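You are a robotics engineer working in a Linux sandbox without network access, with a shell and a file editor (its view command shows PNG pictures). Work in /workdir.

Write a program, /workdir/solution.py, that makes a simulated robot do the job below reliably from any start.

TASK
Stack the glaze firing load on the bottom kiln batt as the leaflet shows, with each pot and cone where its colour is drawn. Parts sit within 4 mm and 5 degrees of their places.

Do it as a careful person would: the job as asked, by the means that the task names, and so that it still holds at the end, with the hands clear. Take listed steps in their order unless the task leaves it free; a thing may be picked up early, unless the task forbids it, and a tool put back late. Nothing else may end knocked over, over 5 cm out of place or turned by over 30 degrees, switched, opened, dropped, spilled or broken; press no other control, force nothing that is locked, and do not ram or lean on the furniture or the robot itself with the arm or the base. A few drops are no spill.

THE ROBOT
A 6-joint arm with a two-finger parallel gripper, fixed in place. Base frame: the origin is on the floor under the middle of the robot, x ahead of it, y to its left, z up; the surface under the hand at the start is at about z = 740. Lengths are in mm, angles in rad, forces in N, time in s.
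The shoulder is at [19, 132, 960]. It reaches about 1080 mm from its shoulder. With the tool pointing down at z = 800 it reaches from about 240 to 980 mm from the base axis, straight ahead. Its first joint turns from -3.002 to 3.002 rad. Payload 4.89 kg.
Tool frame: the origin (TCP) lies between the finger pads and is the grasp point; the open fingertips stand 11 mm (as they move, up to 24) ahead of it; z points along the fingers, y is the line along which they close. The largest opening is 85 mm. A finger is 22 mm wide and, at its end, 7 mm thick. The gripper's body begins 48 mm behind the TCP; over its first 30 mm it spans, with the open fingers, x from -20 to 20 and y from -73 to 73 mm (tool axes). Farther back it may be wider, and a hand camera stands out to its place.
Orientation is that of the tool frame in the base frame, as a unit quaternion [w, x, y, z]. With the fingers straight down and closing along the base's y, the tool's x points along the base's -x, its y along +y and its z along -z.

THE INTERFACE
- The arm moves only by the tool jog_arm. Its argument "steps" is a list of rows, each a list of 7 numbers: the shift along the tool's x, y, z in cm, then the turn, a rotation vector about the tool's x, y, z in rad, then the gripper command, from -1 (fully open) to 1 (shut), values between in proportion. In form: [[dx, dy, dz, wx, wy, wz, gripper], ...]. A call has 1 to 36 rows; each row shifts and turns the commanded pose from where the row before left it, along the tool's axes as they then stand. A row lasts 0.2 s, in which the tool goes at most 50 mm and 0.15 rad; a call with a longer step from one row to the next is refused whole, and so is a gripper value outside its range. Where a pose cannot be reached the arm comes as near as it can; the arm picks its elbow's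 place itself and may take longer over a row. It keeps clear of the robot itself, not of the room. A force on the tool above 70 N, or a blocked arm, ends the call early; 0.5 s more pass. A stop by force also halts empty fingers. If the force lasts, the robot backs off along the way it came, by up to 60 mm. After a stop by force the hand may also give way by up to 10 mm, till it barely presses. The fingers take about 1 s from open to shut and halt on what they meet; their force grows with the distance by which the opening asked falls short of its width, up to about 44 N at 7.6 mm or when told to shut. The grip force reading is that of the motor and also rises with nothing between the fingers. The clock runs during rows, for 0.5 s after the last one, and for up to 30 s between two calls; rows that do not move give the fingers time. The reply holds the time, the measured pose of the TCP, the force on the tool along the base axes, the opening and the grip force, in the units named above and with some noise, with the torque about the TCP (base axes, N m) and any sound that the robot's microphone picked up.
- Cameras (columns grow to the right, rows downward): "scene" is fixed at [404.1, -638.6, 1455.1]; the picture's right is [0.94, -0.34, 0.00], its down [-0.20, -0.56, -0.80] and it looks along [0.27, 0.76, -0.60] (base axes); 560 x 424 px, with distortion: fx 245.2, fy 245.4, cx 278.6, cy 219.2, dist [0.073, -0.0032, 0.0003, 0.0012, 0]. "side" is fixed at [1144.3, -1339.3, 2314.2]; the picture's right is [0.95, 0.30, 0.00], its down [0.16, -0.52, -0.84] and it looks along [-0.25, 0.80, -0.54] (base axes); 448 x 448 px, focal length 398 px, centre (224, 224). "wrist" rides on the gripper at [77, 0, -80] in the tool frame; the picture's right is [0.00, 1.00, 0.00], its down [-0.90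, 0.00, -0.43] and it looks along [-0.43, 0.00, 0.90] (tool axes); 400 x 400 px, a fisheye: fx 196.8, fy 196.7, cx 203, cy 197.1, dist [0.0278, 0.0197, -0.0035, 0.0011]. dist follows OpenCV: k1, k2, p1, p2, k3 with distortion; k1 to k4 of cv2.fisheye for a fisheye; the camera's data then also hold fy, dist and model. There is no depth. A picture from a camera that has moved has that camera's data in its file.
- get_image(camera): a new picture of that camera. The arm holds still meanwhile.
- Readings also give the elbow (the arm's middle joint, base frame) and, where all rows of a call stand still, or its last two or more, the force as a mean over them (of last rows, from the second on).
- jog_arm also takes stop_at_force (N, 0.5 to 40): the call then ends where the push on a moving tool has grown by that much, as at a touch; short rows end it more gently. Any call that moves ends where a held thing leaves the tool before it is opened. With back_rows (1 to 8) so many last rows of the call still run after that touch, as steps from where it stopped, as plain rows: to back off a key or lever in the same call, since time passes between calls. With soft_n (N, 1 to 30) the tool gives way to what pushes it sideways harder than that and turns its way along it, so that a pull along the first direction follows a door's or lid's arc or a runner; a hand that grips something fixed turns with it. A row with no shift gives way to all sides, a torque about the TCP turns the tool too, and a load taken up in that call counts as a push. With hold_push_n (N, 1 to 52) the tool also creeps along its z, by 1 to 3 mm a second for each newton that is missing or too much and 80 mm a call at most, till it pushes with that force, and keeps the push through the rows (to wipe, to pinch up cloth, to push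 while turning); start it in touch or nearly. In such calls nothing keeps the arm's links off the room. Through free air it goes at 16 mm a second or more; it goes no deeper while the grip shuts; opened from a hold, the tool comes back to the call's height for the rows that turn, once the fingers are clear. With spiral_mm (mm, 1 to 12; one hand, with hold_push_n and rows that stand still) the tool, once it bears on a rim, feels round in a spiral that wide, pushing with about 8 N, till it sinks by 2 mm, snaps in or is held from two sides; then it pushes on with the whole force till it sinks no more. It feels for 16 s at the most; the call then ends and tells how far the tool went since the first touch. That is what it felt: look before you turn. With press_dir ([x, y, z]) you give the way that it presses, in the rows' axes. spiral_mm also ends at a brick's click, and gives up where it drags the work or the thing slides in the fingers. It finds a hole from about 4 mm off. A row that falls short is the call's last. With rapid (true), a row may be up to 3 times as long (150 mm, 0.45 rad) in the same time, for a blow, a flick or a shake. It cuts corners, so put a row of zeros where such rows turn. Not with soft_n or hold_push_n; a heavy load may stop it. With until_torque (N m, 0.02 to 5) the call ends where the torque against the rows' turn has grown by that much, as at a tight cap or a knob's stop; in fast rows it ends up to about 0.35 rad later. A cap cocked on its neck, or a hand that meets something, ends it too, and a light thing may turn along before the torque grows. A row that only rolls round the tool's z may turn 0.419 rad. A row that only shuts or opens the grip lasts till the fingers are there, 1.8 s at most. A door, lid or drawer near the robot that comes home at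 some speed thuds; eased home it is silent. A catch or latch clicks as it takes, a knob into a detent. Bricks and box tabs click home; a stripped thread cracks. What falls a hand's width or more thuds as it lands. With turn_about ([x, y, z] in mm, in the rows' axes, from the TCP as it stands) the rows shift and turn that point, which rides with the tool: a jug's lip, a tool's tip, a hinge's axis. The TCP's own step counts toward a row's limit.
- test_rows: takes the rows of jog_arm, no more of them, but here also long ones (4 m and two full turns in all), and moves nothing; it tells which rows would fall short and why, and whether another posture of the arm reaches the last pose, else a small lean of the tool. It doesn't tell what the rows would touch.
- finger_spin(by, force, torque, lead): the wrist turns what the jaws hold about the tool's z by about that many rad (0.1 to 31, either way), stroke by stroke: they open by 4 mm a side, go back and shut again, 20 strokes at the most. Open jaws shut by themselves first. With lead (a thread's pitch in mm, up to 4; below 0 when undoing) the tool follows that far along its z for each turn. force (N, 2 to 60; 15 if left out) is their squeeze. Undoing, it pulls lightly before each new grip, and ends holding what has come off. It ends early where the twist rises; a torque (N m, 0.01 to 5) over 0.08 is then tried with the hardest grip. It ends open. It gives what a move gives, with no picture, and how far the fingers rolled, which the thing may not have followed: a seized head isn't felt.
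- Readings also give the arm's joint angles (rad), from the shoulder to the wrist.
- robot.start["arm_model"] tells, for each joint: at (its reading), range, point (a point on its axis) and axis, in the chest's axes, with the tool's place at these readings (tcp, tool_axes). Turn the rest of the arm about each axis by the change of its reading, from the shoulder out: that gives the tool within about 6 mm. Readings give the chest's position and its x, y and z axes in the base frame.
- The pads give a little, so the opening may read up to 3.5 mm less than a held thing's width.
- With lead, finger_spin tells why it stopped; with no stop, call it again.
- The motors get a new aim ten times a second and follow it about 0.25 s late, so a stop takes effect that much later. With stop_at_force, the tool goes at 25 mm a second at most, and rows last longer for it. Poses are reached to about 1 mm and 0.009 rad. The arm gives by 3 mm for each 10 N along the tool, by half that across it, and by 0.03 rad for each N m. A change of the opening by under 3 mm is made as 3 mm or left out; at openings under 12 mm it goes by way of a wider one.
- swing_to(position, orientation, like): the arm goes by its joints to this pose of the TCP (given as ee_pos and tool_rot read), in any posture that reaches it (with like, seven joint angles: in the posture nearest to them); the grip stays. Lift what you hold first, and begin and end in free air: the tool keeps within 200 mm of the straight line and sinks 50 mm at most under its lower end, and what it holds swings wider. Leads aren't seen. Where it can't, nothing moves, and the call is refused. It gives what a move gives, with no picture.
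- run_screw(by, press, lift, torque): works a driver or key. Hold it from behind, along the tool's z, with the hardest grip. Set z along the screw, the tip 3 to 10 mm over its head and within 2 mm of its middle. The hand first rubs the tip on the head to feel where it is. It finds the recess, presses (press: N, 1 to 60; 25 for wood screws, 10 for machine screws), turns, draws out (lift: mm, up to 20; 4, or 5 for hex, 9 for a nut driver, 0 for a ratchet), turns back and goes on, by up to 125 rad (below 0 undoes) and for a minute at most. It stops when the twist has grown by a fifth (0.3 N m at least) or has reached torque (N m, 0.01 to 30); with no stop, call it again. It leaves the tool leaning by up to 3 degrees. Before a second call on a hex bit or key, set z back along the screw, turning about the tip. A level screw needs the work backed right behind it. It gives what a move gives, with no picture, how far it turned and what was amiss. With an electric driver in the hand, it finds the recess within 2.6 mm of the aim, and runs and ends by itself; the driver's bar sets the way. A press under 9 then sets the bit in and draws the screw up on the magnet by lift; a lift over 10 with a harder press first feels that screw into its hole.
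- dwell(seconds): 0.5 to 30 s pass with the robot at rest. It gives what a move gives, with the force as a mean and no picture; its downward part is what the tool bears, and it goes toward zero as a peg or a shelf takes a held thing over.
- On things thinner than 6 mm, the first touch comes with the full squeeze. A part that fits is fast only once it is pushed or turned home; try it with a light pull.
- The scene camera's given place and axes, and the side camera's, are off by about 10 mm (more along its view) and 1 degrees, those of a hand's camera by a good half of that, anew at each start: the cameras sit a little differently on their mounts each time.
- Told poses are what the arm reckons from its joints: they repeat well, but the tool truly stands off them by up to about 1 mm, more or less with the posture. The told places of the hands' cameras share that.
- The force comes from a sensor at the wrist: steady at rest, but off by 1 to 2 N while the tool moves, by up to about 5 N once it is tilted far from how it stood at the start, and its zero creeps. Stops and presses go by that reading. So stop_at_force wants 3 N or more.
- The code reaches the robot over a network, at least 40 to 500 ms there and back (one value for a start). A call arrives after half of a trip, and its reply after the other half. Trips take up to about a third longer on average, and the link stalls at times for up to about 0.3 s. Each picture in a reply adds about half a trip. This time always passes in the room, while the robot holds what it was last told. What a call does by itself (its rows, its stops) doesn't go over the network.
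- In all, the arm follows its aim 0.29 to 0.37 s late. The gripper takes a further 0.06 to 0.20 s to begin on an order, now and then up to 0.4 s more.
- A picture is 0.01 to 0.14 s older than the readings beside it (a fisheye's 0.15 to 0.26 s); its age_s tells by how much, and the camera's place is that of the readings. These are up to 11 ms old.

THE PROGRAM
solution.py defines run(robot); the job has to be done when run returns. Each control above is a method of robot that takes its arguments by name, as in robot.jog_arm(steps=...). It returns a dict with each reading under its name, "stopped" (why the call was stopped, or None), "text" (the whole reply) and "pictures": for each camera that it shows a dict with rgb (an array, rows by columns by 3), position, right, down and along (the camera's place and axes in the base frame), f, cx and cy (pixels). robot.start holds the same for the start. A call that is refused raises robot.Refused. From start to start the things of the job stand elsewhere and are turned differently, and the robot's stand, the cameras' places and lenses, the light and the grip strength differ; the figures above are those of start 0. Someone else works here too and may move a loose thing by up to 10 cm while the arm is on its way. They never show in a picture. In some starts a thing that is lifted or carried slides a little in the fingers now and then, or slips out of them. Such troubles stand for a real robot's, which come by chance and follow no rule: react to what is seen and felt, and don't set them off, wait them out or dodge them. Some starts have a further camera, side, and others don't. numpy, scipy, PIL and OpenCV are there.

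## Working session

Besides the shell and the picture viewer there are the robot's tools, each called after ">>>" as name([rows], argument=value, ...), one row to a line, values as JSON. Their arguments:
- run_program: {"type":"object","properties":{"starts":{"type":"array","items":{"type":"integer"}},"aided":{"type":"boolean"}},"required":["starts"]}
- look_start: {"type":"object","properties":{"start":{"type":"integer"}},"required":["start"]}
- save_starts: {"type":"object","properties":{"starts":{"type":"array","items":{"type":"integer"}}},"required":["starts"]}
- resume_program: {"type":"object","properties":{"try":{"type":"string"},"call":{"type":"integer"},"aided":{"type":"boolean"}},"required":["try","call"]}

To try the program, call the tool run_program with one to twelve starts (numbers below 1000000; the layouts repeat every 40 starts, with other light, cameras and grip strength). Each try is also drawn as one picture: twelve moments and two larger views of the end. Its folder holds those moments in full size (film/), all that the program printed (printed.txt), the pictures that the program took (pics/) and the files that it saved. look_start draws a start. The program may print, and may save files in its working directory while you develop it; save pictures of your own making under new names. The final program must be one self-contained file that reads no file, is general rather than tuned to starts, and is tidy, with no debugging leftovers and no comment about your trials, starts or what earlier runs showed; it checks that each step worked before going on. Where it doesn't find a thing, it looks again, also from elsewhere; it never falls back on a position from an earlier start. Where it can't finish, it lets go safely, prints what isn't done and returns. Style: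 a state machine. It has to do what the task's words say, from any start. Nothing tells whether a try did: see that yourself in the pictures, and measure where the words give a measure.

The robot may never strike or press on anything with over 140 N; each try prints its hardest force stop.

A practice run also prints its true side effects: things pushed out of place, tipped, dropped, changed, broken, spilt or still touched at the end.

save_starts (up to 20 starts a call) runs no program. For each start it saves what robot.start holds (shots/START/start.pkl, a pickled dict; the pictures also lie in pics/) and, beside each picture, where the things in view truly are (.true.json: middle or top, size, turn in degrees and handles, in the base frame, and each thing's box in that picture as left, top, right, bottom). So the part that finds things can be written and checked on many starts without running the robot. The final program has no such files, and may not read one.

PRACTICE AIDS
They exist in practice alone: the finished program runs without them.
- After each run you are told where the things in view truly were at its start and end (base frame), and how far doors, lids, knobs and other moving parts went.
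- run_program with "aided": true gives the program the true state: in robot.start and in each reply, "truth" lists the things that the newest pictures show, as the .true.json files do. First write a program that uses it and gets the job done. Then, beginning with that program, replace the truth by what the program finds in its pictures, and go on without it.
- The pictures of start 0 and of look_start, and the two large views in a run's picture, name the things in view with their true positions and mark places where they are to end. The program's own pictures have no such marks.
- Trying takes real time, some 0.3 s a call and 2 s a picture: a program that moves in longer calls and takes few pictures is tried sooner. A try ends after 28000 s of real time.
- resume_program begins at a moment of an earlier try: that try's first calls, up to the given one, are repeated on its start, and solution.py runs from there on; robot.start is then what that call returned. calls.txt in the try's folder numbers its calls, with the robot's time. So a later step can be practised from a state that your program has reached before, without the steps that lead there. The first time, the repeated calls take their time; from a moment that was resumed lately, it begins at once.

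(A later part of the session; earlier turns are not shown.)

```bash
cd /workdir && ls && wc -l src/*.py && cat src/j_bench.py
```

```text
ba0.py
base.py
build.py
cal0.npy
cam.py
collect_run.py
collect_tail.py
colours.pkl
colours2.pkl
dev.py
dev_tail.py
ed.py
lay.py
leaf0.pkl
mkset.py
pics
rp.py
runs
shots
snaps.py
solution.py
src
src_009
start0
stats.py
t.py
t_feas.py
t_hand.py
t_model.py
t_search.py
v
   150 src/a_geo.py
   135 src/b_shape.py
    81 src/c_parts.py
   177 src/d_view.py
   126 src/f_fit.py
   361 src/g_search.py
   259 src/h_plan.py
    72 src/i_arm.py
   287 src/j_bench.py
   465 src/k_job.py
  2113 total
from i_arm import *
# ---------------------------------------------------------------- what is known of the bench

KIT = ([(BATTS, "white", 1), (SHELVES, "white", 1)] + [(POTS, colour, 1) for colour in POT_COLOURS]
       + [(HOLDERS, "terracotta", 1), (SETTERS, "white", 3), (PROPS, "white", 3)]
       + [(CONES, colour, 1) for colour in ("red", "white", "grey")])
SHELF_STEP = 5
STANDING = np.array([8, 8, 0.02, 1e-4, 1e-4, 0.2])
STEADY = np.array([1.0, 1.0, 0.02, 1e-4, 1e-4, 0.006])
NEARLY = np.array([8, 8, 0.5, 0.02, 0.02, 0.2])
MOST_SHIFT, MOST_TURN = 3.3, np.radians(4.0)


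class Place:
    """Where a part of the load belongs, on the base that bears it; it sinks so far into or over that."""

    def __init__(self, step, kind, colour, base, spot, height, sinks=0.0):
        self.step, self.kind, self.colour, self.base = step, kind, colour, base
        self.offset, self.sinks = flat_pose(*spot, height), sinks
        self.part, self.seat, self.tries = None, None, 0

    def __str__(self):
        return f"step {self.step}: {self.colour} {self.kind.name} at {self.offset.p[:2].tolist()} on the {self.base.name}"

    def takes(self, part):
        return part.kind is self.kind and part.colour == self.colour

    def rests_on(self, other):
        return self.base is other.kind or (self.kind is POTS and other.kind is SETTERS and self.base is BATTS
                                           and np.allclose(self.offset.p[:2], other.offset.p[:2]))


def places_for(pots, cones):
    """The leaflet's steps, given the colours that it shows."""
    return ([Place(2, SETTERS, "white", BATTS, spot, BATT_THICK) for spot in SETTER_SPOTS]
            + [Place(3, POTS, colour, BATTS, spot, BATT_THICK + SETTER_FLOOR, 6) for colour, spot in zip(pots, SETTER_SPOTS)]
            + [Place(4, PROPS, "white", BATTS, spot, BATT_THICK, 9) for spot in STUD_SPOTS]
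            + [Place(SHELF_STEP, SHELVES, "white", BATTS, (0, 0), BATT_THICK + PROP_HEIGHT, 7.5)]
            + [Place(6, POTS, colour, SHELVES, spot, SHELF_THICK) for colour, spot in zip(pots[3:], SHELF_POT_SPOTS)]
            + [Place(7, HOLDERS, "terracotta", SHELVES, HOLDER_SPOT, SHELF_THICK)]
            + [Place(8, CONES, colour, HOLDERS, spot, HOLDER_FLOOR, 12) for colour, spot in zip(cones, CONE_SPOTS)])


def stood_at(kind, pose, goal):
    """The pose at the goal that a part of this kind gets to with the least turning."""
    upright = Pose(rot(unit(np.cross(pose.R[:, 2], goal.R[:, 2])) * angle_between(pose.R[:, 2], goal.R[:, 2])) @ pose.R)
    turn = (goal.inv() @ upright).yaw
    return goal @ flat_pose(0, 0, 0, turn if kind.period == ROUND else turn - wrap(turn, kind.period))


def sits_at(part, goal, most_shift=MOST_SHIFT):
    shift, turn = apart(part.pose, stood_at(part.kind, part.pose, goal))
    return shift < most_shift and turn < MOST_TURN


def standing_give(part):
    return STANDING if part.give is STANDING else NEARLY


class Bench:
    """The things found so far, and the places of the load."""

    def __init__(self, plates, leaflet):
        self.parts, self.leaflet, self.boards, self.fixtures, self.places = list(plates), leaflet, [], [], []
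        self.area = flat_pose(*leaflet.pose.p[:2], 0, leaflet.pose.yaw)

    # ---- what is where

    def only(self, kind):
        return next(part for part in self.parts if part.kind is kind)

    def plates(self):
        return [part for part in self.parts if part.kind in (BATTS, SHELVES)]

    def things(self, but=None):
        """What may stand in the way of a look."""
        return [body for body in [self.leaflet, *self.parts] if body is not but]

    def obstacles(self, but=None):
        return self.things(but) + self.boards + self.fixtures

    def place_of(self, part):
        return next((place for place in self.places if place.part is part), None)

    def loose(self):
        return [part for part in self.parts if part.kind is not BATTS and not part.held and not self.place_of(part)]

    def open_places(self):
        """The empty places of the first step that isn't done."""
        empty = [place for place in self.places if not place.part]
        return [place for place in empty if place.step == empty[0].step]

    def lacking(self):
        counts = [(kind, colour, count - sum(part.kind is kind and part.colour == colour for part in self.parts))
                  for kind, colour, count in KIT]
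        return [entry for entry in counts if entry[2] > 0]

    def goal(self, place):
        """Where a place lies; the shelf goes by where the props really stand."""
        props = [other.seat.p - other.offset.p for other in self.places if other.kind is PROPS and other.part]
        shift = np.mean(props, axis=0) * [1, 1, 0] if props and place.kind is SHELVES else 0.0
        return self.only(place.base).pose @ place.offset.shifted(shift)

    def floors(self, point, margin):
        """The heights that a loose part within a margin of a point may stand at."""
        plates = [plate for plate in self.plates() if plate.beside(point) < margin]
        covered = any(slab.beside(point) < -margin for slab in plates + self.boards)
        boarded = len(self.boards) < 2 or any(board.beside(point) < margin for board in self.boards)
        return [TABLE_Z] * (not covered) + [BOARD_Z] * boarded + [plate.top for plate in plates]

    def blockers(self, part, goal):
        """The loose parts that lie on a part or take up the room at its goal."""
        others = [(other, other.pose.to_world(other.shape.skin)) for other in self.loose() if other is not part]
        column = [Body(part.shape, goal.shifted(rise * UP)) for rise in (30, 0, -25, -50)]
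        return [other for other, skin in others
                if (other.bottom > part.bottom + 2 and part.gap(skin).min() < 1.5)
                or any(body.gap(skin).min() < 2 for body in column)]

    # ---- keeping the record

    def fill(self, place, part):
        goal = self.goal(place)
        part.pose = part.pose @ flat_pose(0, 0, 0, goal.yaw - stood_at(part.kind, part.pose, goal).yaw)
        place.part, place.seat = part, self.only(place.base).pose.inv() @ part.pose

    def vacate(self, place):
        """The place's part, and all that it bears, count as loose again."""
        place.part = None
        for other in self.places:
            if other.part and other.rests_on(place):
                self.vacate(other)

    def shift(self, part, pose):
        """Note a part's new pose; what it bears goes along."""
        part.pose = pose
        for place in self.places:
            if place.part and place.base is part.kind:
                self.shift(place.part, pose @ place.seat)

    def forget(self, part):
        """The part's whereabouts are no longer known."""
        for place in self.places:
            if place.part is part or (place.part and place.base is part.kind):
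                self.vacate(place)
        self.parts.remove(part)

    def add_fixtures(self):
        """The battens lie under the shelf, and the rack shows by the row of cones that it holds."""
        for plate in self.plates():
            if abs(plate.pose.p[2] - SHELF_REST_Z) < 4:
                self.fixtures.append(Body(BATTENS, plate.pose))
        feet = np.array([part.pose.p for part in self.loose() if part.kind is CONES and part.pose.tilt < 0.2])
        if len(feet) == 3:
            _, spreads, directions = np.linalg.svd(feet[:, :2] - feet[:, :2].mean(0))
            if spreads[1] < 5:
                self.fixtures.append(Body(RACK, flat_pose(*feet.mean(0)[:2], BOARD_Z, np.arctan2(*directions[0, ::-1]))))

    # ---- bringing the record up to date with new views

    def track(self, base, views):
        """Fit a part that bears others anew. Returns whether it is still about where it was."""
        seen = settle(base.copy(give=STANDING if base.kind is HOLDERS else STEADY), views, self.things(base))
        note("track", base.kind.name, base.pose.inv() @ seen.pose, seen.support, seen.seen)  #dev
        if seen.seen > 40 and seen.support > 0.33:
            self.shift(base, seen.pose)
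        return seen.seen <= 40 or seen.support > 0.33

    def review(self, views):
        """Fit the batt and the parts on it anew; a part that is off its place counts as loose again."""
        sound, shelved = True, any(place.part for place in self.places if place.kind is SHELVES)
        if not self.track(self.only(BATTS), views):
            self.forget(self.only(BATTS))
            return False
        for place in self.places:
            if place.part and not (shelved and place.step < SHELF_STEP):
                part, goal = place.part, self.goal(place)
                seen = settle(part.copy(give=STANDING), views, self.things(part))
                note("review", place, goal.inv() @ seen.pose, seen.support, seen.seen)  #dev
                if seen.seen > 60 and seen.support > 0.28 and sits_at(seen, goal):
                    self.shift(part, seen.pose)
                    self.fill(place, part)
                elif seen.seen > 60:
                    self.vacate(place)
                    sound = False
        return sound

    def recheck(self, views, point, radius):
        """Fit the loose parts round a point anew. Those that don't show plainly are forgotten and returned."""
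        doubtful = []
        for part in self.loose():
            near = nearest_views(views, part.centre, 4, self.things())
            if near and np.linalg.norm((part.centre - point)[:2]) < radius:
                seen = polish(part.copy(give=LOOSE), near, self.things(part))
                note("recheck", part.colour, part.kind.name, seen.pose, seen.score, seen.seen)  #dev
                if seen.seen > 50:
                    self.forget(part)
                    seen.views = near
                    if seen.score > SURE and self.best_of([seen], 1):
                        self.add(seen)
                    else:
                        doubtful.append(seen)
        return doubtful

    def add(self, part):
        """Note a part that was found; if it is about upright it is put exactly on its floor, should that fit."""
        options = [part]
        for floor in self.floors(part.centre, 15) + self.seats(part):
            if part.pose.tilt < 0.25 and abs(floor - part.pose.p[2]) < 7:
                level = stood_at(part.kind, part.pose, flat_pose(*part.pose.p[:2], floor, part.pose.yaw))
                options.append(refine(part.copy(level, STANDING), part.views, self.things()))
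        self.parts.append(max(options, key=lambda one: one.score * (0.85 if one is part else 1)))
        note("found", part.colour, part.kind.name, self.parts[-1].pose, self.parts[-1].score, self.parts[-1].give is STANDING)  #dev

    def seats(self, part):
        """The heights of the places for this sort of part that lie close to it."""
        bases = {other.kind for other in self.parts}
        goals = [self.goal(place).p for place in self.places if place.kind is part.kind and place.base in bases]
        return [goal[2] for goal in goals if np.linalg.norm((goal - part.pose.p)[:2]) < 5]

    def best_of(self, candidates, count):
        """The surest candidates that rest on something and have their space to themselves."""
        chosen = []
        for part in sorted(candidates, key=lambda one: -one.rank):
            if part.score > FOUND and part.bottom > TABLE_Z - 6 and not any(
                    overlap(part, other) for other in self.things() + chosen):
                if part.bottom < BOARD_Z + 6 or min(Room(self.obstacles()).gaps(part)) < 6:
                    chosen.append(part)
        return chosen[:count]

    def search(self, volume, kind, colour, count, doubtful):
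        """Up to count parts of a kind and colour: by their colour and, for small white ones, by their outline."""
        known, floors = self.things(), self.floors(volume.frame.p, volume.xs[-1]) + [SHELF_REST_Z] * (kind is SHELVES)
        candidates = fit_guesses(volume.guesses(kind, colour, known, floors, count + 2), kind, colour, volume.views, known)
        candidates += [part for part in doubtful if part.kind is kind and part.colour == colour]
        sure = sum(part.score > SURE for part in self.best_of(candidates, count))
        if sure < count and colour == "white" and kind not in (BATTS, SHELVES):
            tiles = [Pose(tile.R, [*tile.p[:2], floor])
                     for tile in volume.tiles(colour, [body for body in known if body not in self.plates()])
                     for floor in self.floors(tile.p, TILE / 2)]
            guesses = outline_guesses(volume.views, tiles, kind, known, count + 4)
            candidates += fit_guesses(guesses, kind, colour, volume.views, known)
            note("outline", kind.name, len(tiles), *[(round(s, 2), p[0]) for s, p in guesses[:4]])  #dev
        note("candidates", colour, kind.name, *[(p.pose, p.support, p.match) for p in candidates if p.score > 0.18])  #dev
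        return self.best_of(candidates, count)

    def scan(self, views, frame, size):
        """Check the loose parts on a stretch of the bench, and search it for those that are lacking."""
        doubtful = self.recheck(views, frame.p, max(size) / 2)
        heights = np.arange(TABLE_Z + 5.5, max(self.floors(frame.p, max(size) / 2)) + 63, 9)
        volume = Volume(views, frame, size, 4, heights)
        for kind, colour, count in self.lacking():
            cones, found = [part for part in self.loose() if part.kind is CONES], []
            if kind is CONES and cones and max(size) > 600:
                around = Volume(views, flat_pose(*cones[0].centre[:2], 0), (280, 280), 4, heights)
                found = self.search(around, kind, colour, count, doubtful)
            for part in found or self.search(volume, kind, colour, count, doubtful):
                self.add(part)

    # ---- room to put a part aside

    def free_spots(self, part):
        """Level spots on the boards or beside them with room for a part and the hand, the best first."""
        room, spots = Room(self.things(part) + self.fixtures), []
        for point in self.area.to_world([(x, y, 0) for x in range(-480, 481, 20) for y in range(-380, -59, 20)]):
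            edge = min((board.beside(point) for board in self.boards), default=np.inf)
            point[2] = BOARD_Z if edge < 0 else TABLE_Z
            clearance, reach = room.tree.query(point + 15 * UP)[0], np.linalg.norm((point - ARM_FOOT)[:2])
            under_plate = any(plate.beside(point) < 0 for plate in self.plates())
            if part.shape.radius < min(abs(edge), clearance - 12) and edge < 100 and 550 < reach < 880 and not under_plate:
                spots.append((abs(reach - 720) / 5 - min(clearance, 110.0) + 30 * (edge > 0), point))
        chosen = []
        for _, point in sorted(spots, key=lambda spot: spot[0]):
            if all(np.linalg.norm(point - other) > 70 for other in chosen):
                chosen.append(point)
        return chosen[:3]

    def resting_poses(self, part):
        """Ways to put a part aside: upright, or else on its side with its top towards the robot."""
        upright, lying = [], []
        for point in self.free_spots(part):
            out = np.arctan2(*(point - ARM_FOOT)[1::-1])
            upright.append(flat_pose(*point, out))
            if part.kind in (POTS, PROPS, CONES, HOLDERS) and part.pose.tilt > 0.7:
                rest = part.kind.rests[1]
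                for turn in (0.0, 0.9, -0.9):
                    lying.append(rest.pose(out + np.pi + turn - np.arctan2(rest.R[1, 2], rest.R[0, 2])).shifted(point))
        return upright + lying
```

```bash
cd /workdir && cat src/k_job.py
```

```text
from j_bench import *
# ---------------------------------------------------------------- the job

OVERVIEW_HEIGHT, OVERVIEW_REACH = 1130.0, 640.0
OVERVIEW_TURNS = np.radians([(-15, 90), (20, 90), (55, 90), (40, -90), (5, -90), (-25, -90)])
SURVEY_AIMS = [(-440, -150), (-420, -290), (-280, -290), (-290, -150), (-140, -290),
               (140, -290), (280, -290), (290, -150), (420, -290), (440, -150)]
HOVER, SQUEEZE, TOUCH, PUSH = 70.0, 7.0, 4.0, 10.0
PROBES = np.vstack([np.zeros((2, 3)), ring(1.1, 0, count=6), ring(2.1, 0, count=10)])
MOST_TROUBLES, MOST_SURVEYS = 30, 7


class State(Enum):
    OVERVIEW, CALIBRATE, READ, SURVEY, CHOOSE, LOCATE, PICK, CARRY, PLACE, CHECK = range(10)
    INSPECT, SEEK, RECOVER, PUT_BACK, FINISH, END = range(10, 16)


class Move:
    """A part's way to its place or, without one, to a spot where it is put aside."""

    def __init__(self, part, place, goal, grip, tool):
        self.part, self.place, self.goal, self.grip, self.tool = part, place, goal, grip, tool
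        self.hold, self.slides = grip.hold, 0

    @property
    def sinks(self):
        return self.place.sinks if self.place else 0.0


class Job:
    """The state machine. Each state is a method that returns the next state."""

    def __init__(self, robot):
        self.arm, self.bench, self.move = Arm(robot), None, None
        self.views, self.shunned = [], []
        self.troubles, self.surveys, self.inspected = 0, 0, None
        self.amiss, self.just_searched = None, False

    def run(self):
        state = State.OVERVIEW
        while state is not State.END:
            note("==", state.name)  #dev
            try:
                state = getattr(self, state.name.lower())()
            except Trouble as trouble:
                print(f"{state.name.lower()}: {trouble}")
                self.troubles += 1
                if state is State.FINISH:
                    state = State.END
                else:
                    state = State.RECOVER if self.troubles < MOST_TROUBLES + 4 else State.FINISH

    # ---- helpers

    @property
    def held(self):
        return self.move.part if self.move and self.move.part.held else None

    @property
    def grip_holds(self):
        return self.arm.width > self.arm.opening + 2.0

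    def check_grip(self):
        if not self.grip_holds:
            raise Trouble(f"the {self.move.part.kind.name} has left the fingers")

    def travel(self, goal, opening=None):
        """Go to a pose by a clear way; the fingers may change their opening meanwhile."""
        arm, held = self.arm, self.held
        route = find_route(arm.tool, goal, Room(self.bench.obstacles(held)), max(arm.width, opening or 0),
                           held and (held.shape, self.move.hold))
        if route is None:
            raise Trouble("there is no clear way")
        arm.opening = opening or arm.opening
        arm.follow(route)

    def look_at(self, point, distance, seen_from=(), facing=None):
        """A view of a point, or None if there is no place to look from."""
        pose = find_vantage(self.arm, point, distance, self.bench.obstacles(), seen_from, facing)
        if pose is None:
            return None
        self.travel(pose, 85)
        return self.arm.look()

    def look_round(self, point, distance, count):
        views = []
        for _ in range(count):
            views += filter(None, [self.look_at(point, distance, [view.place.p for view in views])])
        if not views:
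            raise Trouble("there is no place to look from")
        return views

    def sight_base(self, view):
        """Bring the goal up to date with where its base stands."""
        move, bench = self.move, self.bench
        if move.place:
            if not bench.track(bench.only(move.place.base), [view]):
                self.amiss = move.goal.p
                raise Trouble(f"the {move.place.base.name} isn't where it was")
            move.goal = bench.goal(move.place)

    def sight_load(self):
        """Look where the held part sits in the fingers. Returns whether it has kept its place there."""
        move, view = self.move, self.arm.look()
        self.check_grip()
        part, expected = move.part, view.tool @ move.hold
        seen = find_in_hand(part, view, move.hold)
        note("in hand", seen.give is FIRM, view.tool.to_local(seen.centre) - move.hold.to_world(part.shape.middle), (view.tool.R.T @ rotvec(seen.pose.R @ expected.R.T))[1] * 57.3, seen.support, seen.seen, self.arm.width)  #dev
        part.pose, move.hold = seen.pose, view.tool.inv() @ seen.pose
        self.sight_base(view)
        snap(view, [part] + ([self.bench.only(move.place.base)] if move.place else []), self.bench.things())  #dev
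        shift, swing = apart(expected, seen.pose)
        return shift < 5 and swing < 0.08

    def setting(self):
        """The tool pose that sets the held part at its goal."""
        move = self.move
        return stood_at(move.part.kind, self.arm.tool @ move.hold, move.goal) @ move.hold.inv()

    def offset(self):
        """From the goal to where the held part is."""
        return (self.arm.tool @ self.move.hold).p - self.move.goal.p

    # ---- getting to know the bench

    def overview(self):
        arm = self.arm
        arm.line(arm.tool.shifted(max(0.0, OVERVIEW_HEIGHT - arm.tool.p[2]) * UP), 1.0, 0)
        for azimuth, turn in OVERVIEW_TURNS + 0.15 * self.troubles:
            spot = (ARM_FOOT + OVERVIEW_REACH * heading(azimuth))[:2]
            arm.follow(swing(arm.tool, Pose(tool_rotation(azimuth + turn), [*spot, OVERVIEW_HEIGHT])))
            self.views.append(arm.look())
        plates = find_plates(self.views, arm.camera)
        if plates is None:
            raise Trouble("the batt and the shelf weren't found")
        arm.camera.calibrated = True
        for view in self.views:
            view.forget()
        leaflet = find_leaflet(self.views, plates)
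        if leaflet is None:
            raise Trouble("the leaflet wasn't found")
        self.bench = Bench(plates, leaflet)
        note("plates", plates[0].pose, plates[1].pose, leaflet.pose, plates[0].support, plates[1].support, leaflet.support)  #dev
        return State.CALIBRATE

    def calibrate(self):
        plates, camera = self.bench.plates(), self.arm.camera
        self.views += self.look_round(plates[0].centre, 200, 4)
        fit(plates, self.views, (4, 3, 2, 1.5, 1.5), others=[self.bench.leaflet], camera=camera)
        fit([self.bench.leaflet], self.views)
        camera.cast = colour_cast(plates, self.views)
        for view in self.views:
            view.forget()
        note("plates", plates[0].pose, plates[1].pose, self.bench.leaflet.pose, plates[0].support, plates[1].support, self.arm.camera.error * [1, 1, 1, 57, 57, 57], camera.cast)  #dev
        return State.READ

    def read_spots(self, spots, half_width, seen_from):
        """The colours at spots of the leaflet, in a close view of their own."""
        leaflet = self.bench.leaflet
        for _ in range(2):
            view = self.look_at(leaflet.pose.to_world((*np.mean(spots, 0), 0)), 200, seen_from, leaflet.pose.R[:, 2])
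            if view:
                seen_from.append(view.place.p)
                page = Body(LEAFLET, leaflet.pose, NEARLY)
                fit([page], [view])
                snap(view, [page], [])  #dev
                colours = drawn_colours(view, page, spots, half_width)
                if colours is not None and page.support > 0.3:
                    return colours
        raise Trouble("the leaflet can't be seen well")

    def read(self):
        lower_eyes, upper_eyes = [], []
        for _ in range(3):
            lower = self.read_spots(DRAWN_LOWER_POTS, 3.0, lower_eyes)
            upper = self.read_spots(DRAWN_UPPER_POTS + DRAWN_CONES, 0.7, upper_eyes)
            pots, cones = name_pots(np.vstack([lower, upper[:2]]), self.arm.camera.cast), name_cones(upper[2:])
            note("read", pots, cones, upper[2:])  #dev
            if pots and cones:
                self.bench.places = places_for(pots, cones)
                return State.SURVEY
        raise Trouble("the leaflet's colours aren't plain")

    def survey(self):
        """Look over the whole bench; each time from a little elsewhere."""
        bench, views, first = self.bench, [], self.surveys == 0
        aside = (0, 130, -40, 60)[self.surveys % 4]
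        self.surveys += 1
        for x, y in SURVEY_AIMS:
            point = bench.area.to_world((x + np.sign(x) * max(aside, 0), y + aside, BOARD_Z))
            views += filter(None, [self.look_at(point, 270, [view.place.p for view in views[-2:]])])
        frame, size = bench.area @ flat_pose(0, -180, 0), (1200, 720)
        if first:
            views += self.views
            fit(bench.plates(), views, others=[bench.leaflet], camera=self.arm.camera)
            note("camera", self.arm.camera.error * [1, 1, 1, 57, 57, 57], *[p.pose for p in bench.plates()])  #dev
            bench.boards = find_boards(views, frame, size, bench.things())
            note("boards", *[(b.pose, b.support) for b in bench.boards])  #dev
        else:
            frame, size = bench.area @ flat_pose(0, -50, 0), (1400, 1000)
        bench.scan(views, frame, size)
        if first:
            bench.add_fixtures()
        return State.CHOOSE

    def seek(self):
        """Look closely round the spot where something is amiss; over the whole bench if that doesn't clear it up."""
        bench = self.bench
        point = np.array([*self.amiss[:2], max(bench.floors(self.amiss, 0)) + 15])
        self.troubles += 1
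        views = self.look_round(point, 250, 3)
        if any(plate.kind is BATTS and plate.beside(point) < 70 for plate in bench.plates()):
            bench.review(views)
        bench.scan(views, flat_pose(*point[:2], 0), (380, 380))
        self.amiss, self.just_searched = None, True
        return State.SURVEY if bench.lacking() and self.surveys < 4 else State.CHOOSE

    # ---- moving one part

    def choose(self):
        bench = self.bench
        if self.troubles > MOST_TROUBLES:
            return State.FINISH
        places = bench.open_places()
        step = places[0].step if places else np.inf
        pairs = [(place, part) for place in places for part in bench.loose() if place.takes(part)]
        if (places and not pairs) or not any(plate.kind is BATTS for plate in bench.plates()):
            return State.SURVEY if self.surveys < MOST_SURVEYS else State.FINISH
        for place, part in pairs:
            if part.give is STANDING and sits_at(part, bench.goal(place), 2.0):
                bench.fill(place, part)
                return State.CHOOSE
        if step in (SHELF_STEP, np.inf) and self.inspected != step:
            self.inspected = step
            return State.INSPECT
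        if not places:
            return State.FINISH
        pairs.sort(key=lambda pair: self.urgency(*pair))
        blockers = [bench.blockers(part, bench.goal(place)) for place, part in pairs]
        self.move = (self.direct_move([pair for pair, others in zip(pairs, blockers) if not others])
                     or (self.move_aside(blockers[0][0]) if blockers[0] else self.move_aside(*pairs[0][::-1])))
        if not self.move:
            self.amiss = pairs[0][1].centre
            raise Trouble(f"there is no grip for {pairs[0][0]}")
        return State.LOCATE

    def urgency(self, place, part):
        """Parts that lie on the batt come first, then upright ones, and of those the nearest."""
        on_batt = self.bench.only(BATTS).beside(part.centre) < 0
        return not on_batt, part.pose.tilt > 0.7, np.linalg.norm(part.pose.p - self.bench.goal(place).p)

    def direct_move(self, pairs):
        """An easy move of one of the parts to its place, else the least hard one, else None."""
        best = (np.inf, None)
        for place, part in pairs:
            goal = self.bench.goal(place)
            cost, grip, tool = plan_move(part, goal, self.bench.obstacles(part), self.shunned)
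            note("plan", place, part.pose, cost, grip and (grip.sort, grip.skew), tool and joints_for(tool))  #dev
            if cost < best[0]:
                best = cost, Move(part, place, goal, grip, tool)
            if cost < 5:
                break
        return best[1]

    def move_aside(self, part, place=None):
        """A move that gets a part out of the way, or to a spot from which it can go to its place. Else None."""
        best, others = (np.inf, None), self.bench.obstacles(part)
        for pose in self.bench.resting_poses(part):
            cost, grip, tool = plan_move(part, pose, others, self.shunned)
            if cost < best[0]:
                cost += min(plan_move(part.copy(pose), self.bench.goal(place), others)[0], 20.0) if place else 0.0
                note("plan aside", pose, cost, (grip.sort, grip.skew))  #dev
                if cost < best[0]:
                    best = cost, Move(part, None, pose, grip, tool)
            if best[0] < 7:
                break
        return best[1]

    def locate(self):
        """From above the part, see that it and its neighbours are still there, and aim exactly."""
        move, bench = self.move, self.bench
        part, hover = move.part, move.tool.shifted(HOVER * UP)
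        self.amiss = part.centre
        self.travel(hover, 85 if Room(bench.obstacles()).tightness(hover, 85) < 2 else move.grip.opening)
        view = self.arm.look()
        seen = settle(part.copy(give=standing_give(part)), [view], bench.things(part))
        found = seen.support > 0.35 and np.linalg.norm(seen.centre - part.centre) < 5
        shares = [colour_inside(other, [view], bench.things(other)) for other in bench.loose()
                  if np.linalg.norm(other.centre - part.centre) < 170]
        moved = any(len(share) > 25 and np.mean(share) < 0.15 for share in shares)
        note("locate", seen.centre - part.centre, seen.support, seen.match, seen.seen, [np.mean(s) for s in shares if len(s) > 25])  #dev
        snap(view, [seen], bench.things(part))  #dev
        if (moved or not found) and not (self.just_searched and seen.support > 0.2):
            return State.SEEK
        if found:
            pose = stood_at(part.kind, part.pose, seen.pose)
            move.tool, part.pose = pose @ part.pose.inv() @ move.tool, pose
        self.just_searched = False
        return State.PICK

    def pick(self):
        move, arm = self.move, self.arm
        part, arm.opening = move.part, move.grip.opening
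        self.shunned.append(move.grip)
        arm.line(move.tool.shifted((HOVER - 10) * UP), still=1)
        if arm.feel([move.tool.shifted((HOVER - 20) * UP), move.tool], 6.0) and arm.tool.p[2] > move.tool.p[2] + 2:
            raise Trouble(f"the fingers met something on the way to the {part.kind.name}")
        arm.set_opening(move.grip.width - SQUEEZE)
        note("gripped", move.tool.inv() @ arm.tool, arm.force, arm.width, arm.grip_force)  #dev
        if abs(arm.width - move.grip.width + 1) > 3.5:
            raise Trouble(f"the fingers shut to {arm.width:.0f} mm on the {part.kind.name}")
        move.hold = move.grip.hold.shifted(arm.tool.to_local(move.tool.p) * [1, 0, 1])
        if arm.feel([arm.tool.shifted(20 * UP)], 20.0) and self.grip_holds:
            arm.feel([move.tool], TOUCH)
            raise Trouble(f"the {part.kind.name} is caught")
        part.held, self.amiss = True, None
        self.shunned.pop()
        self.check_grip()
        arm.line(arm.tool.shifted((HOVER - 20) * UP), still=0)
        return State.CARRY

    def carry(self):
        move = self.move
        _, tool = best_setting(move.part.kind, move.goal, move.grip, Room(self.bench.obstacles(move.part)),
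                               move.hold, self.arm.joints[5])
        if tool is None:
            raise Trouble(f"the {move.part.kind.name} can't be set down in this grip")
        self.check_grip()
        self.travel(tool.shifted((move.sinks + 32) * UP))
        self.check_grip()
        return State.PLACE

    def place(self):
        move, arm = self.move, self.arm
        if not self.sight_load() and move.slides < 3:
            move.slides += 1
            return State.CARRY
        if move.sinks > 7:
            self.insert()
        else:
            tool = self.setting()
            arm.line(tool.shifted((move.sinks + 18) * UP), still=0)
            arm.feel([tool.shifted((move.sinks + 6) * UP), tool.shifted(-6 * UP)], TOUCH, 10)
            note("touch", bool(arm.stopped), self.offset(), arm.force)  #dev
            self.check_grip()
            if self.offset()[2] > 2.5 and move.slides < 2:
                move.slides += 1
                arm.line(arm.tool.shifted(12 * UP))
                return State.PLACE
            if self.offset()[2] > 10:
                raise Trouble(f"the {move.part.kind.name} met something on its way down")
        pose = arm.tool @ move.hold
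        arm.set_opening(move.grip.width + RELEASE)
        move.part.held, move.part.pose = False, pose.shifted((move.goal.p[2] - pose.p[2]) * UP)
        self.amiss = move.part.centre
        arm.line(arm.tool.shifted(HOVER * UP))
        return State.CHECK

    def insert(self):
        """Lower the part into or over its seat; where it meets the rim, look again and probe round the spot."""
        move, arm = self.move, self.arm
        for index, probe in enumerate(PROBES):
            if index < 2 or index % 6 == 2:
                arm.line(self.setting().shifted((move.sinks + 6) * UP))
                self.sight_load()
                if apart(arm.tool, self.setting())[1] > 0.012:
                    arm.line(self.setting().shifted((move.sinks + 6) * UP), still=1)
            for _ in range(3):
                shift = probe + (move.sinks + 3) * UP - self.offset()
                if np.linalg.norm(shift[:2]) < 0.45:
                    break
                arm.jog([arm.tool.shifted(max(shift[2], 0) * UP), arm.tool.shifted(shift)], 1)
            arm.feel([arm.tool.shifted(-(self.offset()[2] + 5) * UP)], TOUCH if move.part.kind is CONES else PUSH, 30)
            note("probe", index, bool(arm.stopped), self.offset(), arm.force)  #dev
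            self.check_grip()
            if self.offset()[2] < 2.5:
                return
            arm.jog([arm.tool.shifted(max(2.0, move.sinks + 3 - self.offset()[2]) * UP)])
        raise Trouble(f"the {move.part.kind.name} doesn't go home")

    def check(self):
        """See that the part that was let go stands where it should."""
        move, bench = self.move, self.bench
        part, view = move.part, self.arm.look()
        self.sight_base(view)
        seen = settle(part.copy(stood_at(part.kind, part.pose, move.goal), STANDING), [view], bench.things(part))
        note("check", move.goal.inv() @ seen.pose, seen.support, seen.seen)  #dev
        snap(view, [seen], bench.things(part))  #dev
        if seen.support < 0.35:
            return State.SEEK
        part.pose, part.give, self.amiss = seen.pose, STANDING if seen.pose.tilt < 0.1 else LOOSE, None
        if move.place:
            move.place.tries += 1
            if sits_at(part, move.goal, min(2.0 + 0.4 * move.place.tries, MOST_SHIFT)):
                bench.fill(move.place, part)
                return State.CHOOSE
        self.troubles += 1
        return State.CHOOSE

    def inspect(self):
        """Look the load over, before the shelf hides its lower level and at the end."""
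        self.amiss = self.bench.only(BATTS).centre + (20 if self.inspected == SHELF_STEP else 95) * UP
        if not self.bench.review(self.look_round(self.amiss, 220, 3)):
            self.inspected = None
            return State.SEEK
        self.amiss = None
        return State.CHOOSE

    # ---- when things go wrong, and the end

    def recover(self):
        """Get the hand free and clear, then look at what is amiss."""
        arm, move, held = self.arm, self.move, self.held
        if not (self.bench and self.bench.places):
            return State.FINISH if self.troubles > 3 else State.READ if self.bench else State.OVERVIEW
        if held and self.grip_holds:
            arm.line(arm.tool.shifted(20 * UP), still=0)
            if move.place:
                self.shunned.append(move.grip)
                held.pose, self.inspected = arm.tool @ move.hold, None
                room = Room(self.bench.obstacles(held))
                for goal in self.bench.resting_poses(held):
                    if best_setting(held.kind, goal, move.grip, room, move.hold)[1] is not None:
                        move.place, move.goal = None, goal
                        return State.CARRY
            return State.PUT_BACK
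        if held:
            self.amiss = arm.tool.p
            self.bench.forget(held)
        self.move = None
        if move:
            arm.set_opening(max(arm.opening, move.grip.opening))
            arm.line(arm.tool.shifted(np.clip(move.tool.p[2] + HOVER - arm.tool.p[2], 25, HOVER) * UP), still=0)
        return State.CHOOSE if self.amiss is None else State.SEEK

    def put_back(self):
        """Set the held part down where it came from."""
        arm, move = self.arm, self.move
        self.travel(move.tool.shifted(40 * UP))
        arm.feel([move.tool.shifted(-3 * UP)], TOUCH, 15)
        move.part.pose = arm.tool @ move.hold
        arm.set_opening(move.grip.opening)
        move.part.held, self.amiss = False, move.part.centre
        arm.line(arm.tool.shifted(HOVER * UP), still=0)
        return State.SEEK

    def finish(self):
        """Say what isn't done, let go of what may still be held, and take the hand clear."""
        arm, places = self.arm, self.bench.places if self.bench else []
        for place in places:
            if not place.part:
                print("Not done:", place)
        if not places:
            print("Not done: nothing was stacked.")
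        if self.held:
            arm.feel([Pose(arm.tool.R, [*arm.tool.p[:2], TABLE_Z])], TOUCH)
            arm.set_opening(self.move.grip.opening)
        arm.line(raised(arm.tool, OVERVIEW_HEIGHT - 80) or arm.tool, 1.0)
        if places and all(place.part for place in places):
            print("The load is stacked.")
        return State.END


def run(robot):
    Job(robot).run()
```

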